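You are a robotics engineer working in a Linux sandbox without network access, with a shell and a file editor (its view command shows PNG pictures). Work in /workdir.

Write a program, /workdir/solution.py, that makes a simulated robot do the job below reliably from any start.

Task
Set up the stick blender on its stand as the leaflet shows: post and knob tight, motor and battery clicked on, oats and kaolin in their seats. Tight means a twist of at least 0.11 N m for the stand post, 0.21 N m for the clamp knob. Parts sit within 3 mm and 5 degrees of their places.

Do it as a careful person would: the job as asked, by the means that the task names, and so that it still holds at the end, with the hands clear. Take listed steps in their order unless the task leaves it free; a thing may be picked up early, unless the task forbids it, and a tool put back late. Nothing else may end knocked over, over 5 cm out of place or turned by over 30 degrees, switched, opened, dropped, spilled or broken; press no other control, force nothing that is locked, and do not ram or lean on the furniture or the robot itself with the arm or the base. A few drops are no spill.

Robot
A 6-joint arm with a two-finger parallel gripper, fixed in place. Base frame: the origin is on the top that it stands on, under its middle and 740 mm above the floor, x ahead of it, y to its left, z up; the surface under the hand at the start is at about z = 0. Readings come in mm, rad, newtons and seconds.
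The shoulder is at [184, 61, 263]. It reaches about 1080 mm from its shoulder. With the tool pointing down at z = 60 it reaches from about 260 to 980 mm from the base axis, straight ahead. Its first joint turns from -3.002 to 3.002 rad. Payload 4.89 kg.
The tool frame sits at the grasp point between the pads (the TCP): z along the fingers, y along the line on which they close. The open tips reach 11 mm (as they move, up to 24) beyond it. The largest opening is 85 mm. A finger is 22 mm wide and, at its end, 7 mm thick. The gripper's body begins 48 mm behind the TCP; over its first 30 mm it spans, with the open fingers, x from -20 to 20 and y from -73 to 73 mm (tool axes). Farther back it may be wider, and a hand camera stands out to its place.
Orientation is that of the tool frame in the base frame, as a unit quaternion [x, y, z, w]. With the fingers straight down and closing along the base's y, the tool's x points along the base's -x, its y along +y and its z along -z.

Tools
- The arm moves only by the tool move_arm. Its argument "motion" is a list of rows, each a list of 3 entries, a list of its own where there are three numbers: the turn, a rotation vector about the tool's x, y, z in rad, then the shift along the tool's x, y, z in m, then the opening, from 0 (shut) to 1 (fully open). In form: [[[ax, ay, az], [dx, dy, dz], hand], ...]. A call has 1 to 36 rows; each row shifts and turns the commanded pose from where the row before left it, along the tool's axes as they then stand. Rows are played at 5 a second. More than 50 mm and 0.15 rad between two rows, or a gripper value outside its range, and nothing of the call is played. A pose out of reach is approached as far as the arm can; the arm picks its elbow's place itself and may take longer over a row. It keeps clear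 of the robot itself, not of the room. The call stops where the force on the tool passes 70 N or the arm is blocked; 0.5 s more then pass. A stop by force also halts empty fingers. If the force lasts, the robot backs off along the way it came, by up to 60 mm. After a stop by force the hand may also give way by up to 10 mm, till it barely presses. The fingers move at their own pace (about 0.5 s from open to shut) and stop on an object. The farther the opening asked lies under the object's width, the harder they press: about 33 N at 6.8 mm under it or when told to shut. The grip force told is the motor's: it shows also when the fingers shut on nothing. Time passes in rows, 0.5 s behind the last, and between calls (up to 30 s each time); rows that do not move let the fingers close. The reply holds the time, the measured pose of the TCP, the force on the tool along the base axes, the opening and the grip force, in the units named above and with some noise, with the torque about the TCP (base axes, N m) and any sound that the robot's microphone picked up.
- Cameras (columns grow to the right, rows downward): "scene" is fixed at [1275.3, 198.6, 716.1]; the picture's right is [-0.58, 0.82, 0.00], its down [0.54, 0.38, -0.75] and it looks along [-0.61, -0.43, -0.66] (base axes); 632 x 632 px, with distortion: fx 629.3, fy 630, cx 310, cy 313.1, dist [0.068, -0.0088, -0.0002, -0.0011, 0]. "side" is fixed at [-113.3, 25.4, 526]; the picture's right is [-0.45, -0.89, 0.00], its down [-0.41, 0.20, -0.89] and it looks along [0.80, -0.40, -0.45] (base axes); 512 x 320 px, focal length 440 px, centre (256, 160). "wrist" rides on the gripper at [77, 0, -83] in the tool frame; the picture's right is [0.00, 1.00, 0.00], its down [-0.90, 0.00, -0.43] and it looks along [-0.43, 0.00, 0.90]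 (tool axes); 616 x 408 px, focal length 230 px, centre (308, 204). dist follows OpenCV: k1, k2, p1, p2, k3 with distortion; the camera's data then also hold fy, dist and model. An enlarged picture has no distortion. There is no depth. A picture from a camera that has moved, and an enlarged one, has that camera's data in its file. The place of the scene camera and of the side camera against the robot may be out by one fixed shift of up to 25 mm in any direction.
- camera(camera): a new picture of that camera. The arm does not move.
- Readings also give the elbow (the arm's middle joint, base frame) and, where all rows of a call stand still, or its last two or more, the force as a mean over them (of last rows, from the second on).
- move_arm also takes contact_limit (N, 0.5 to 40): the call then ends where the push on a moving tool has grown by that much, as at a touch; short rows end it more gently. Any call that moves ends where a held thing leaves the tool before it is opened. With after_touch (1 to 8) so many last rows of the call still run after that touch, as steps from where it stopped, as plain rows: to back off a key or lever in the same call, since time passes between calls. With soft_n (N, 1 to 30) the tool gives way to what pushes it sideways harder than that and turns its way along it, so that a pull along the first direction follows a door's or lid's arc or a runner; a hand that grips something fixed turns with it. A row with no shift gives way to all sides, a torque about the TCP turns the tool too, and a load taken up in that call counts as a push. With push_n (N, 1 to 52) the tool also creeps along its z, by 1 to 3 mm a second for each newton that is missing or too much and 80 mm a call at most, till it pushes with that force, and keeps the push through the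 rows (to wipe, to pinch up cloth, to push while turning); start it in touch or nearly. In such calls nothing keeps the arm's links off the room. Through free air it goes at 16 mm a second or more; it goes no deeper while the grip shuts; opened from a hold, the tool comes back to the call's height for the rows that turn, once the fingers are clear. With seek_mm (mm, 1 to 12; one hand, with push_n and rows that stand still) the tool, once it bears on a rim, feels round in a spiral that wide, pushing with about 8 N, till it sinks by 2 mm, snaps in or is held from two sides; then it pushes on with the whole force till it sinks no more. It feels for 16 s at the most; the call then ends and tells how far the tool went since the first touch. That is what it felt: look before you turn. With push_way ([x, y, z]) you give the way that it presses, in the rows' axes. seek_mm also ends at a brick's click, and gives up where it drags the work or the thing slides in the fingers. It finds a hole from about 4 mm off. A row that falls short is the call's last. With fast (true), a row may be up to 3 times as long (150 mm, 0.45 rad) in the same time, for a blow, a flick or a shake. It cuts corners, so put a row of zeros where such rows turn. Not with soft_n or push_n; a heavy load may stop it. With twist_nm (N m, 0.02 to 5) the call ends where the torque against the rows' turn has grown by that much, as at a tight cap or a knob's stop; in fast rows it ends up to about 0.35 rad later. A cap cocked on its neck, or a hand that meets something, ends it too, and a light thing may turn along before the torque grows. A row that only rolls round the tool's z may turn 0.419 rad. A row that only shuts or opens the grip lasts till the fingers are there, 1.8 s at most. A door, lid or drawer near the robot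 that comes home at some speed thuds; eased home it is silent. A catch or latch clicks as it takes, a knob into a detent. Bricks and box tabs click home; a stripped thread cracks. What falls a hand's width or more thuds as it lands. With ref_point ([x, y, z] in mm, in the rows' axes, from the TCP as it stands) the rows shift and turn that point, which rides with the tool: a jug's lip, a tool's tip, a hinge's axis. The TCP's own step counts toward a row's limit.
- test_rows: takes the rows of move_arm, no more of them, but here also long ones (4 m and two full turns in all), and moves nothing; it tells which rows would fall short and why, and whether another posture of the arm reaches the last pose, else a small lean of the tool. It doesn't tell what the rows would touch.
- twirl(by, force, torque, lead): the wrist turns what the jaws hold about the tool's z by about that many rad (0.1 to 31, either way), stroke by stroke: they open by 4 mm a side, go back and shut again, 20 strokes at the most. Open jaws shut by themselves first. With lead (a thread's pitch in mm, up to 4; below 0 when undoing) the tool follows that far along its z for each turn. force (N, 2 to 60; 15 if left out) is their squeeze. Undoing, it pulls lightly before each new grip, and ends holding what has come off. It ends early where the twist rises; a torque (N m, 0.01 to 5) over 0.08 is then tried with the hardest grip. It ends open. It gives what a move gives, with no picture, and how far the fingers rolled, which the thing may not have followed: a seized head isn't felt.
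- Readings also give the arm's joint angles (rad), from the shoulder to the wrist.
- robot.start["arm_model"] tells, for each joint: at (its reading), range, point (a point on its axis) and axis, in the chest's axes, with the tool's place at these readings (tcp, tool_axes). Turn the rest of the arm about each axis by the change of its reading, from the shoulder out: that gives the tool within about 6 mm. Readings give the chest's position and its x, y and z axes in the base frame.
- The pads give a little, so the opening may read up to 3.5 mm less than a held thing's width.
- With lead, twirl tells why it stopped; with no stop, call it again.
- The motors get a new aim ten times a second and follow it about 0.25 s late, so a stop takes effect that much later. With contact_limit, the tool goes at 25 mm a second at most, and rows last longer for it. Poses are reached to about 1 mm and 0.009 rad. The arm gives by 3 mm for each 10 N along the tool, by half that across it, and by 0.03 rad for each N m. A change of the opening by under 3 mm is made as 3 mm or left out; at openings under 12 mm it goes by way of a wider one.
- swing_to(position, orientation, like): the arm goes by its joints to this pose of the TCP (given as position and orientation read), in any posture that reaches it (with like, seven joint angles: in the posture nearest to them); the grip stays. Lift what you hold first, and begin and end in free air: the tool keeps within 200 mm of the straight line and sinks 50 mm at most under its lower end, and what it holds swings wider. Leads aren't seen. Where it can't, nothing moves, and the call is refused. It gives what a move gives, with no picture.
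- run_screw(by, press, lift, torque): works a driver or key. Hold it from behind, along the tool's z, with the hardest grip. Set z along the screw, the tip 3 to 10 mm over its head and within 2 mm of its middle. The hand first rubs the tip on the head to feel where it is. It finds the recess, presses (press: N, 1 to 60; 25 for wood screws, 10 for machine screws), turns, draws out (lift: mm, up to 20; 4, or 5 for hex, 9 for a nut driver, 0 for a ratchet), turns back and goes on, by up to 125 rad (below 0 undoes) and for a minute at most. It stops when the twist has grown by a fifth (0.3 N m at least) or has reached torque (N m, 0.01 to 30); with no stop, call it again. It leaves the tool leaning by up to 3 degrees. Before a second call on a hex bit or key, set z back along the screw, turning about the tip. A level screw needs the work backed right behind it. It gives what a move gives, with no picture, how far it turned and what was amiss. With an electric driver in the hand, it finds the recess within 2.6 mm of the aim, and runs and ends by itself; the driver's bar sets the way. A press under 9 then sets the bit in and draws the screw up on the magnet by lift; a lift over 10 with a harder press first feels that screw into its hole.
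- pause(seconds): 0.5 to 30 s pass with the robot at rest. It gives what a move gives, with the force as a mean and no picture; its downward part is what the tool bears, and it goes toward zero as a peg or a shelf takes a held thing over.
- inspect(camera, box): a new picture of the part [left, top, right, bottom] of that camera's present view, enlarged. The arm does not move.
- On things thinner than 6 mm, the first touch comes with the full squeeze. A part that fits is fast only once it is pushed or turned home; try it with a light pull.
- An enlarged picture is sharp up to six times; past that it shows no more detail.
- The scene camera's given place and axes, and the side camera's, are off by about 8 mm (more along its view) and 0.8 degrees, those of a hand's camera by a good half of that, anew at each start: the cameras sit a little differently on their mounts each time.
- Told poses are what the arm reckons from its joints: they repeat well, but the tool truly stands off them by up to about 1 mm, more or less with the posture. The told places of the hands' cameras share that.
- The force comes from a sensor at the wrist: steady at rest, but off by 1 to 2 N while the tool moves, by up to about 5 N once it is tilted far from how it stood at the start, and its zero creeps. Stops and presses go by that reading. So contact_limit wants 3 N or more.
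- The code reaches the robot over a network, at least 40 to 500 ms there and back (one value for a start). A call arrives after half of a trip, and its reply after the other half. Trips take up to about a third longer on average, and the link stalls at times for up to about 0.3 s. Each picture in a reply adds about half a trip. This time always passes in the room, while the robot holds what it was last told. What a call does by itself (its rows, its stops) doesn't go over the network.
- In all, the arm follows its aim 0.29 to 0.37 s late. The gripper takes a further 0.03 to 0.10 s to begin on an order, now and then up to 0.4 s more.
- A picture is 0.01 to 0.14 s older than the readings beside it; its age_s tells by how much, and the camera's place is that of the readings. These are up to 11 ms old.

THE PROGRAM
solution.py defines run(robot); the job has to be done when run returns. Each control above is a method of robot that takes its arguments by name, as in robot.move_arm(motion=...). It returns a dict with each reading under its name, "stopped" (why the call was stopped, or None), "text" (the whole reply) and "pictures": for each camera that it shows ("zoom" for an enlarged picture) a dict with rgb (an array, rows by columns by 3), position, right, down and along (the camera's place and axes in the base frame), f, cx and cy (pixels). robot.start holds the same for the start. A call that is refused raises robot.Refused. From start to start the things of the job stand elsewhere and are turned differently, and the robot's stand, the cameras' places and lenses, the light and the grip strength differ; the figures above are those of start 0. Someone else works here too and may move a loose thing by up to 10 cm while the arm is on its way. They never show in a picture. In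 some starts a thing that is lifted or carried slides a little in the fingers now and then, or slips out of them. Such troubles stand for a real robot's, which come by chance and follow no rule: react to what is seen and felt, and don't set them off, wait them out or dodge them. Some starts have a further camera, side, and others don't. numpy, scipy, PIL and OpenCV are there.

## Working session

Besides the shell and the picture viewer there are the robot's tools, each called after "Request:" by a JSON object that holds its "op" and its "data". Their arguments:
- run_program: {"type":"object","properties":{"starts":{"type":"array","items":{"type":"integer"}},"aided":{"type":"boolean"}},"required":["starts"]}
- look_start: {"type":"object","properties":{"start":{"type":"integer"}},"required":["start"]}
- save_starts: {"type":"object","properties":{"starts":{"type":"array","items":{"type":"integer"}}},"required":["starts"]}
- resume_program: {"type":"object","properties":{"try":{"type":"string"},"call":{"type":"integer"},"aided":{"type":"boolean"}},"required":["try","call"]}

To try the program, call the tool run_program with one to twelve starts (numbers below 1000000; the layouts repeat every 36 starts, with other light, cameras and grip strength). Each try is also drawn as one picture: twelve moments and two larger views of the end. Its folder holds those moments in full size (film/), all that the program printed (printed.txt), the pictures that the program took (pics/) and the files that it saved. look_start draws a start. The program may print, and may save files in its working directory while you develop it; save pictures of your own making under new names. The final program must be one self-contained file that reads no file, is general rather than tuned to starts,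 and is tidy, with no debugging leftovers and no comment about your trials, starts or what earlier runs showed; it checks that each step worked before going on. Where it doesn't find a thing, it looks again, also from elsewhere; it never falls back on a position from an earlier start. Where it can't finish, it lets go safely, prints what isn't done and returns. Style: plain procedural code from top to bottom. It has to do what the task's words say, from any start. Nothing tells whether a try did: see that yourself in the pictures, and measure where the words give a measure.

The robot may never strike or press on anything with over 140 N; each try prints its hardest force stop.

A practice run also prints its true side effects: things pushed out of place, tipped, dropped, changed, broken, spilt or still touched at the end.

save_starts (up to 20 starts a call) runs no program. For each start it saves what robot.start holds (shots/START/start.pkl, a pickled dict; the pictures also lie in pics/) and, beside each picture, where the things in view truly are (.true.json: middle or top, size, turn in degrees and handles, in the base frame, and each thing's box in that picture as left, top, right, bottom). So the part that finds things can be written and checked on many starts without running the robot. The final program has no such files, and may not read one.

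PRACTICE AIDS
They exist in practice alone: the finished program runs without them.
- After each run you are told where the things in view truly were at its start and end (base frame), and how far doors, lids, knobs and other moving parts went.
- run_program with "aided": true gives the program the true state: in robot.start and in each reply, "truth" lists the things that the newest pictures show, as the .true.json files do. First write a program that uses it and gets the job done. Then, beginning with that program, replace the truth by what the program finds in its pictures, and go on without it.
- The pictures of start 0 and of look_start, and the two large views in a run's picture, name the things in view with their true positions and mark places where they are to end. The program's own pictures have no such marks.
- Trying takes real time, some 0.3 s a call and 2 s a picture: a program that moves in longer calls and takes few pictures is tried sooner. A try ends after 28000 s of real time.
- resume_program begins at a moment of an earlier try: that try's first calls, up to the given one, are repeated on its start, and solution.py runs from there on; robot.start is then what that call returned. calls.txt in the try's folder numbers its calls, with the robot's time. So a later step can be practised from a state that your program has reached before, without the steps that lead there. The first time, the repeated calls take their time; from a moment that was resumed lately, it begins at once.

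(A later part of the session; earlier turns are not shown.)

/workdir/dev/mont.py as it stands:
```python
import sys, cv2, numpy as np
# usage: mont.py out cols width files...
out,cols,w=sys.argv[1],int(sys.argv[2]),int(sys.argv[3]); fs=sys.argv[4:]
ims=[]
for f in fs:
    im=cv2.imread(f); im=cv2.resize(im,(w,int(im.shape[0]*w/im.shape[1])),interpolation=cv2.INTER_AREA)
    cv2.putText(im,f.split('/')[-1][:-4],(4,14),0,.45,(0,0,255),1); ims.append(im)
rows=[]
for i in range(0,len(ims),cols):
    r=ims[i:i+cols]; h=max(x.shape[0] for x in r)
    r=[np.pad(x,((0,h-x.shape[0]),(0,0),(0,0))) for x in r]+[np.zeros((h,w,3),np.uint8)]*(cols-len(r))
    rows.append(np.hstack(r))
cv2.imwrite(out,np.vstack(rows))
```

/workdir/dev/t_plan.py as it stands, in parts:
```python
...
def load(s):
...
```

View /workdir/runs/015_start15/film.png

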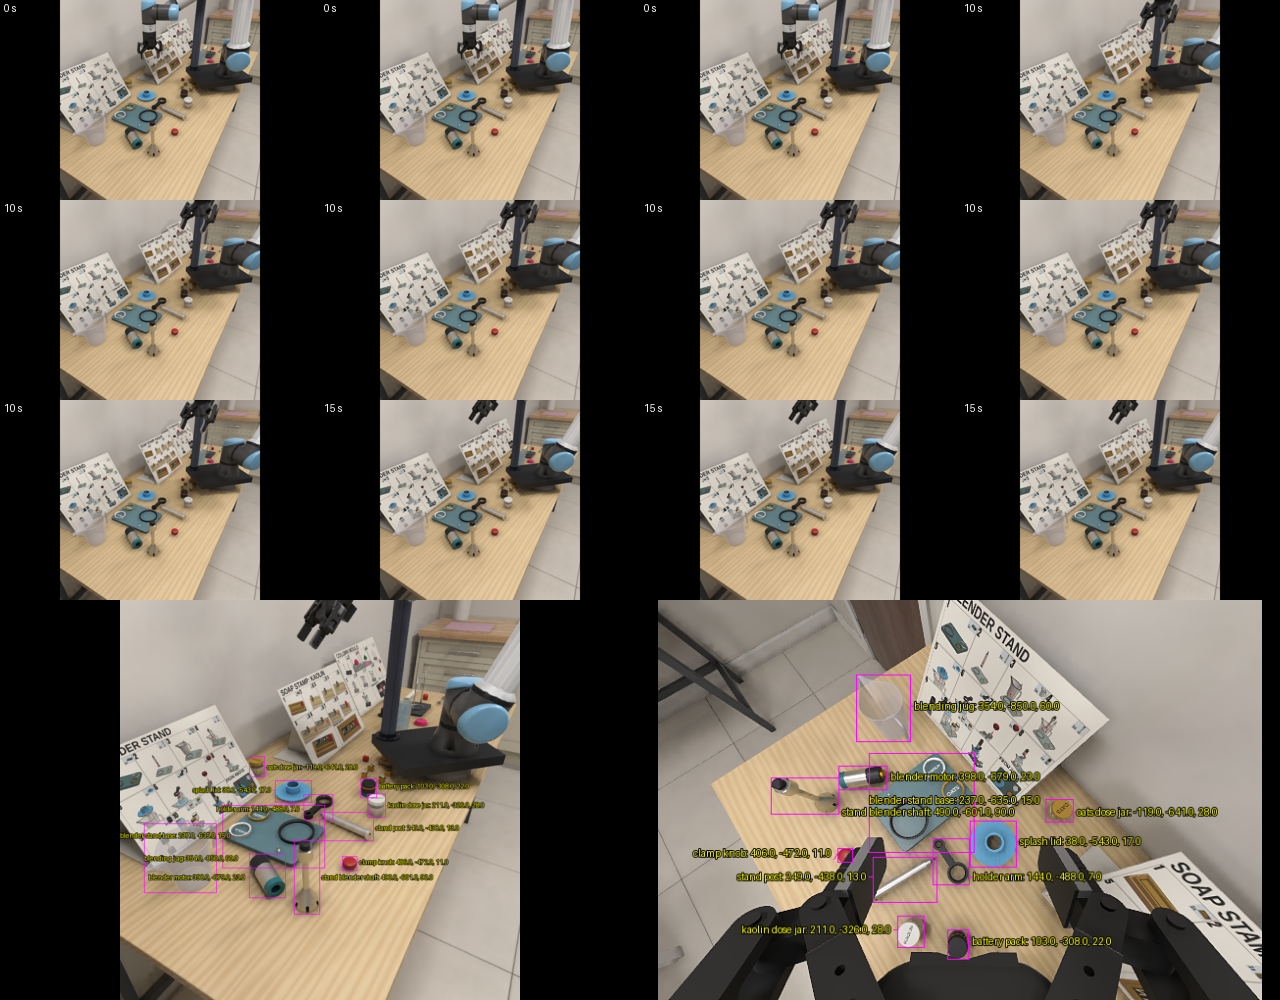

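```bash
cd /workdir; ls runs; ls runs/013_start0 | grep -i motor; python3 dev/mont.py /tmp/m.jpg 3 500 runs/015_start20/f007_motor_confirm.jpg runs/015_start84/f007_motor_confirm.jpg $(ls runs/013_start0/*motor*)
```

```text
002_start0
004_start20
005_start2
006_start0
006_start15
006_start20
006_start7
007_start15
008_start11
008_start3
009_start0
010_start0
011_start0
012_start0
012_start11
012_start3
013_start0
014_start15
014_start20
014_start38
014_start46
014_start53
014_start54
014_start57
014_start7
014_start84
014_start95
015_start15
015_start20
015_start84
f022_motor_on_table.jpg
f023_motor_in_hand.jpg
f024_motor_in_hand.jpg
```

View /tmp/m.jpg

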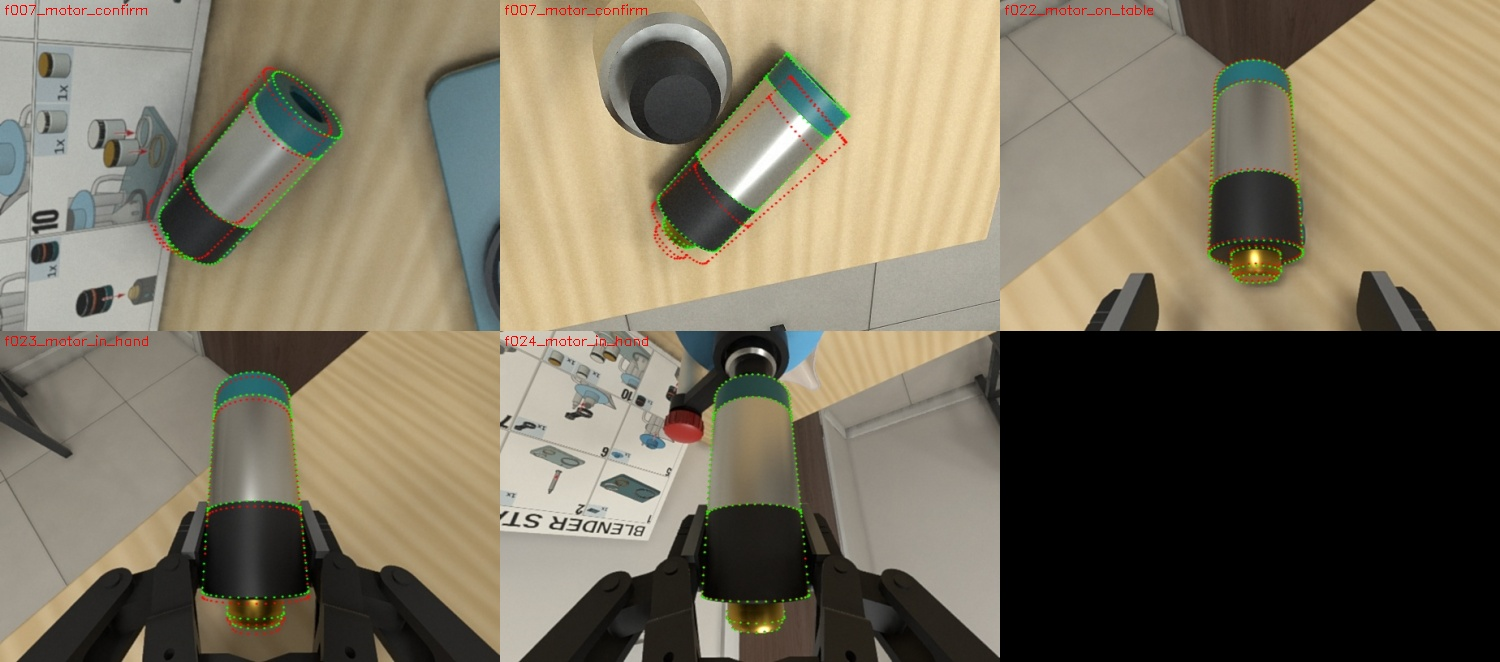

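```bash
cd /workdir; ls runs/013_start0/pics | tail -30 | tr '\n' ' '; ls runs/012_start*/ runs/009_start0/pics runs/010_start0/pics runs/011_start0/pics | head -150 | tr '\n' ' '; python3 - <<'E'
import json
d=json.load(open('/workdir/shots/0/pics/000_scene.true.json'))
d=d if isinstance(d,list) else d.get('things',d)
for t in d:
    if 'motor' in t['name'] or 'battery' in t['name'] or 'base' in t['name']: print(t)
E
```

```text
158_zoom.json 158_zoom.png 164_zoom.json 164_zoom.png 166_zoom.json 166_zoom.png 170_wrist.json 170_wrist.png 184_wrist.json 184_wrist.png 188_zoom.json 188_zoom.png 193_zoom.json 193_zoom.png 196_zoom.json 196_zoom.png 200_wrist.json 200_wrist.png 206_wrist.json 206_wrist.png 209_zoom.json 209_zoom.png 215_zoom.json 215_zoom.png 217_zoom.json 217_zoom.png 221_wrist.json 221_wrist.png 227_wrist.json 227_wrist.png runs/009_start0/pics: 000_scene.json 000_scene.png 000_side.json 000_side.png 000_wrist.json 000_wrist.png 003_zoom.json 003_zoom.png 005_zoom.json 005_zoom.png 008_zoom.json 008_zoom.png 010_zoom.json 010_zoom.png 015_zoom.json 015_zoom.png 016_wrist.json 016_wrist.png 020_zoom.json 020_zoom.png 021_wrist.json 021_wrist.png 024_zoom.json 024_zoom.png 026_wrist.json 026_wrist.png 029_zoom.json 029_zoom.png 030_wrist.json 030_wrist.png 035_zoom.json 035_zoom.png 036_wrist.json 036_wrist.png  runs/010_start0/pics: 000_scene.json 000_scene.png 000_side.json 000_side.png 000_wrist.json 000_wrist.png 003_zoom.json 003_zoom.png 005_zoom.json 005_zoom.png 008_zoom.json 008_zoom.png 010_zoom.json 010_zoom.png 015_zoom.json 015_zoom.png  runs/011_start0/pics: 000_scene.json 000_scene.png 000_side.json 000_side.png 000_wrist.json 000_wrist.png 003_zoom.json 003_zoom.png 005_zoom.json 005_zoom.png 008_zoom.json 008_zoom.png 010_zoom.json 010_zoom.png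 016_zoom.json 016_zoom.png 022_wrist.json 022_wrist.png 025_wrist.json 025_wrist.png 036_zoom.json 036_zoom.png 042_zoom.json 042_zoom.png 045_zoom.json 045_zoom.png 052_wrist.json 052_wrist.png 055_wrist.json 055_wrist.png 058_wrist.json 058_wrist.png 061_wrist.json 061_wrist.png  runs/012_start0/: cal.pkl calls.txt film film.png log.txt pics printed.txt solution.py  runs/012_start11/: cal.pkl calls.txt film film.png log.txt pics printed.txt solution.py  runs/012_start3/: cal.pkl calls.txt film film.png log.txt pics printed.txt solution.py {'name': 'blender stand base', 'centre': [708.0, -347.0, 15.0], 'size': [235.0, 170.0, 29.0], 'yaw': -176.0, 'tilt': 0, 'foot_top_z': [0.0, 29.0], 'box': [156, 254, 318, 372]}
{'name': 'blender motor', 'centre': [1025.0, -155.0, 23.0], 'size': [46.0, 46.0, 116.0], 'yaw': 136.0, 'tilt': 90, 'foot_top_z': [0.0, 46.0], 'box': [132, 476, 236, 530]}
{'name': 'battery pack', 'centre': [390.0, -265.0, 22.0], 'size': [46.0, 46.0, 44.0], 'yaw': -178.0, 'tilt': 0, 'foot_top_z': [0.0, 44.0], 'box': [370, 214, 396, 247]}
```

```bash
cd /workdir; python3 - <<'E'
import json,glob,cv2,numpy as np
out=[]
for s in range(24):
    best=None
    for f in glob.glob(f'/workdir/shots/{s}/pics/*.true.json'):
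        d=json.load(open(f)); d=d if isinstance(d,list) else d.get('things',d)
        for t in d:
            if t['name']=='blender motor' and 'box' in t:
                b=t['box']; a=(b[2]-b[0])*(b[3]-b[1])
                if best is None or a>best[0]: best=(a,f,b)
    if best:
        im=cv2.imread(best[1].replace('.true.json','.png')); b=best[2]; cx,cy=(b[0]+b[2])/2,(b[1]+b[3])/2; h=max(b[2]-b[0],b[3]-b[1])*.6
        out.append(cv2.resize(cv2.getRectSubPix(im,(int(2*h),int(2*h)),(cx,cy)),(180,180),interpolation=cv2.INTER_CUBIC))
while len(out)%8: out.append(out[0]*0)
cv2.imwrite('/tmp/m.jpg',np.vstack([np.hstack(out[i:i+8]) for i in range(0,len(out),8)]))
E
```

```text
(no output)
```

View /tmp/m.jpg

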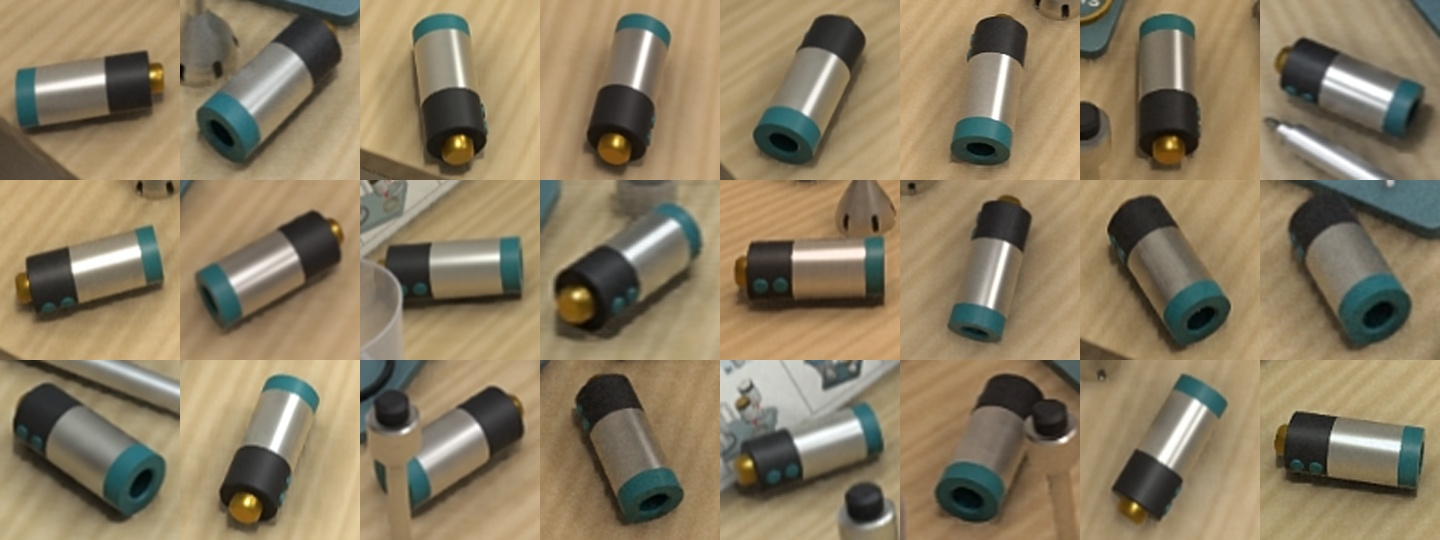

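```bash
cd /workdir; grep -n -i -E "HIGH|PUSHED|screw|70 N|force on" runs/013_start0/log.txt | cut -c1-290 | head -40; grep -n -B4 -A3 "passed\|70" runs/013_start0/log.txt | grep -i "grasp" | cut -c1-260 | tail -8
```

```text
27:  94.8 move<lower [ 513.6 -188.8   93.8] F [2.8, 0.3, 2.3] T [0.21, 0.34, -0.34] w 22.00 stopped in row 10: the force on the tool changed by as much as was asked; t 
43: 129.2 move<lower [ 769.4 -402.3  156.4] F [0.0, 0.1, -1.9] T [-0.02, -0.02, 0.01] w 22.00 stopped in row 17: the force on the tool changed by as much as was asked; t 
44: 129.2 HIGH post 3.07
45: 158.1 screw<<module> [ 769.1 -402.1  155.7] F [0.16, -0.08, 0.22] T [0.02, 0.03, 0.0] w 33.10  fingers rolled: 6.004 | strokes: 4
46: 178.1 screw<<module> [ 771.1 -402.6  154.7] F [-0.26, 0.42, 0.46] T [-0.02, -0.03, 0.01] w 34.00  fingers rolled: 6.004 | strokes: 3
47: 205.8 screw<<module> [ 769.4 -403.1  154.2] F [-0.12, 0.33, 0.39] T [0.01, 0.0, 0.01] w 34.00  fingers rolled: 6.004 | strokes: 3
48: 228.3 screw<<module> [ 769.2 -402.3  155.3] F [0.3, 0.07, 0.03] T [0.0, 0.08, 0.0] w 34.00 the twist at the wrist rose to the torque asked for fingers rolled: 0.663 | strokes: 2
64: 267.6 move<lower [ 735.1 -360.   130. ] F [0.3, 0.2, 0.5] T [-0.02, -0.06, 0.02] w 5.60 stopped in row 15: the force on the tool changed by as much as was asked; t 
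65: 267.6 HIGH jug 1.00
82: 309.2 move<lower [ 763.3 -317.5  176.6] F [0.5, 0.1, -1.5] T [-0.02, 0.06, 0.02] w 33.70 stopped in row 7: the force on the tool changed by as much as was asked; th 
83: 309.2 HIGH shaft 2.62
99: 348.3 move<lower [ 764.9 -320.6  165.7] F [-0.3, 0.8, 1.4] T [-0.09, -0.05, 0.0] w 48.10 stopped in row 9: the force on the tool changed by as much as was asked; th 
100: 348.3 HIGH lid 0.93
115: 383.9 move<lower [ 767.1 -364.9  203.6] F [-0.3, 0.6, 1.2] T [-0.02, 0.05, 0.0] w 18.00 stopped in row 14: the force on the tool changed by as much as was asked; t 
116: 383.9 HIGH holder 9.67
132: 418.3 move<lower [ 769.9 -404.6  210.8] F [0.4, 0.0, 0.9] T [-0.05, 0.02, 0.01] w 32.40 stopped in row 10: the force on the tool changed by as much as was asked; t 
133: 418.3 HIGH knob 6.92
134: 448.8 screw<<module> [ 769.6 -403.1  209.9] F [-0.12, 0.54, 0.16] T [-0.06, -0.02, 0.01] w 48.40  fingers rolled: 6.004 | strokes: 4
135: 479.9 screw<<module> [ 769.1 -402.4  209.4] F [0.25, -0.03, 0.29] T [0.03, 0.07, 0.0] w 48.40  fingers rolled: 6.004 | strokes: 4
136: 511.1 screw<<module> [ 769.3 -402.6  208.3] F [0.08, 0.09, 0.27] T [0.0, 0.02, 0.0] w 48.40  fingers rolled: 6.004 | strokes: 4
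137: 531.7 screw<<module> [ 769.6 -402.5  207.5] F [0.11, 0.31, 0.15] T [-0.03, 0.0, 0.0] w 48.40  fingers rolled: 6.004 | strokes: 3
138: 561.5 screw<<module> [ 770.1 -403.2  206.7] F [-0.37, 0.25, 0.13] T [0.0, -0.05, 0.0] w 48.40  fingers rolled: 6.004 | strokes: 3
139: 591.0 screw<<module> [ 768.4 -402.2  206.3] F [0.05, -0.11, 0.47] T [-0.01, -0.02, 0.01] w 48.40  fingers rolled: 6.004 | strokes: 3
156: 637.3 move<lower [ 764.3 -318.4  271.8] F [2.0, 0.8, -0.9] T [0.05, 0.42, -0.16] w 45.50 stopped in row 16: the force on the tool changed by as much as was asked; t 
157: 637.3 HIGH motor 3.88
159: 640.7 PUSHED 10 [ 767.27 -320.04  187.78]
161: 643.6 PUSHED 20 [ 772.01 -321.75  186.68]
163: 646.5 PUSHED 30 [ 776.97 -323.18  185.98]
172: 666.0 set_opening<grasp [ 389.2 -264.9   32.4] F [-0.39, 0.67, 3.26] T [0.02, -0.02, 0.01] w 46.10 stopped in row 1: the force on the tool passed its limit at 70 N (the readi stops so far: 1, the hardest at 70 N
173: 668.2 move<lift [ 389.2 -264.8   72.6] F [-0.16, 0.42, -0.88] T [-0.02, 0.03, -0.01] w 46.10  stops so far: 1, the hardest at 70 N
175: 674.7 travel<lower [ 766.  -318.8  346.6] F [0.31, -0.32, -1.26] T [-0.05, -0.01, 0.0] w 46.10  stops so far: 1, the hardest at 70 N
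177: 677.5 move<lower [ 765.9 -318.8  346.1] F [-0.35, 0.27, -0.01] T [-0.02, -0.05, 0.01] w 46.10  stops so far: 1, the hardest at 70 N
178: 679.6 move<lower [ 765.9 -318.8  333.5] F [0.0, 0.1, 0.0] T [0.0, -0.04, 0.01] w 46.10  stops so far: 1, the hardest at 70 N
179: 681.3 move<lower [ 766.3 -318.5  331.5] F [0.2, 0.2, -0.4] T [0.0, -0.05, -0.01] w 46.10 stopped in row 5: the force on the tool changed by as much as was asked; th stops so far: 1, the hardest at 70 N
180: 681.3 HIGH battery 12.41
181: 684.7 push<<module> [ 766.  -318.7  328. ] F [0.75, 0.7, 7.0] T [0.05, -0.04, 0.0] w 46.10  stops so far: 1, the hardest at 70 N
182: 684.7 PUSHED 10 [ 764.04 -317.92  296.89]
183: 687.8 push<<module> [ 765.8 -318.7  323.9] F [1.17, 0.67, 15.88] T [-0.09, -0.24, 0.02] w 46.10  heard: snap | stops so far: 1, the hardest at 70 N
184: 687.8 PUSHED 20 [ 764.19 -318.06  292.77]
185: 690.6 push<<module> [ 765.7 -318.4  323.1] F [0.73, 0.7, 27.02] T [0.09, -0.2, 0.01] w 46.10  stops so far: 1, the hardest at 70 N
124- 401.6 move<grasp [ 744.5 -171.3   25.1] F [-0.04, -0.01, 0.57] T [0.0, 0.01, 0.02] w 59.90  
125- 403.7 set_opening<grasp [ 744.5 -171.3   25.4] F [-0.16, 0.2, 0.97] T [0.01, 0.01, 0.0] w 32.40  
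147: 611.2 move<grasp [965.4 -97.1  70.2] F [2.5, 1.0, 0.9] T [0.04, 0.35, -0.26] w 72.40  
148- 615.6 move<grasp [1005.9 -137.1   21.8] F [2.22, 0.94, 1.38] T [0.05, 0.34, -0.22] w 72.40  
149- 617.5 set_opening<grasp [1005.9 -136.7   22.4] F [2.73, 1.48, 2.23] T [0.02, 0.31, -0.22] w 45.50  
170- 660.1 move<grasp [ 389.9 -264.8  107.1] F [-0.1, 0.1, 0.9] T [0.0, 0.01, 0.01] w 72.00  
171- 664.5 move<grasp [ 389.7 -265.4   32. ] F [0.14, -0.07, 0.72] T [0.0, 0.02, 0.01] w 72.00  
172: 666.0 set_opening<grasp [ 389.2 -264.9   32.4] F [-0.39, 0.67, 3.26] T [0.02, -0.02, 0.01] w 46.10 stopped in row 1: the force on the tool passed its limit at 70 N (the readi stops so far: 1, the hardest at 70 N
```

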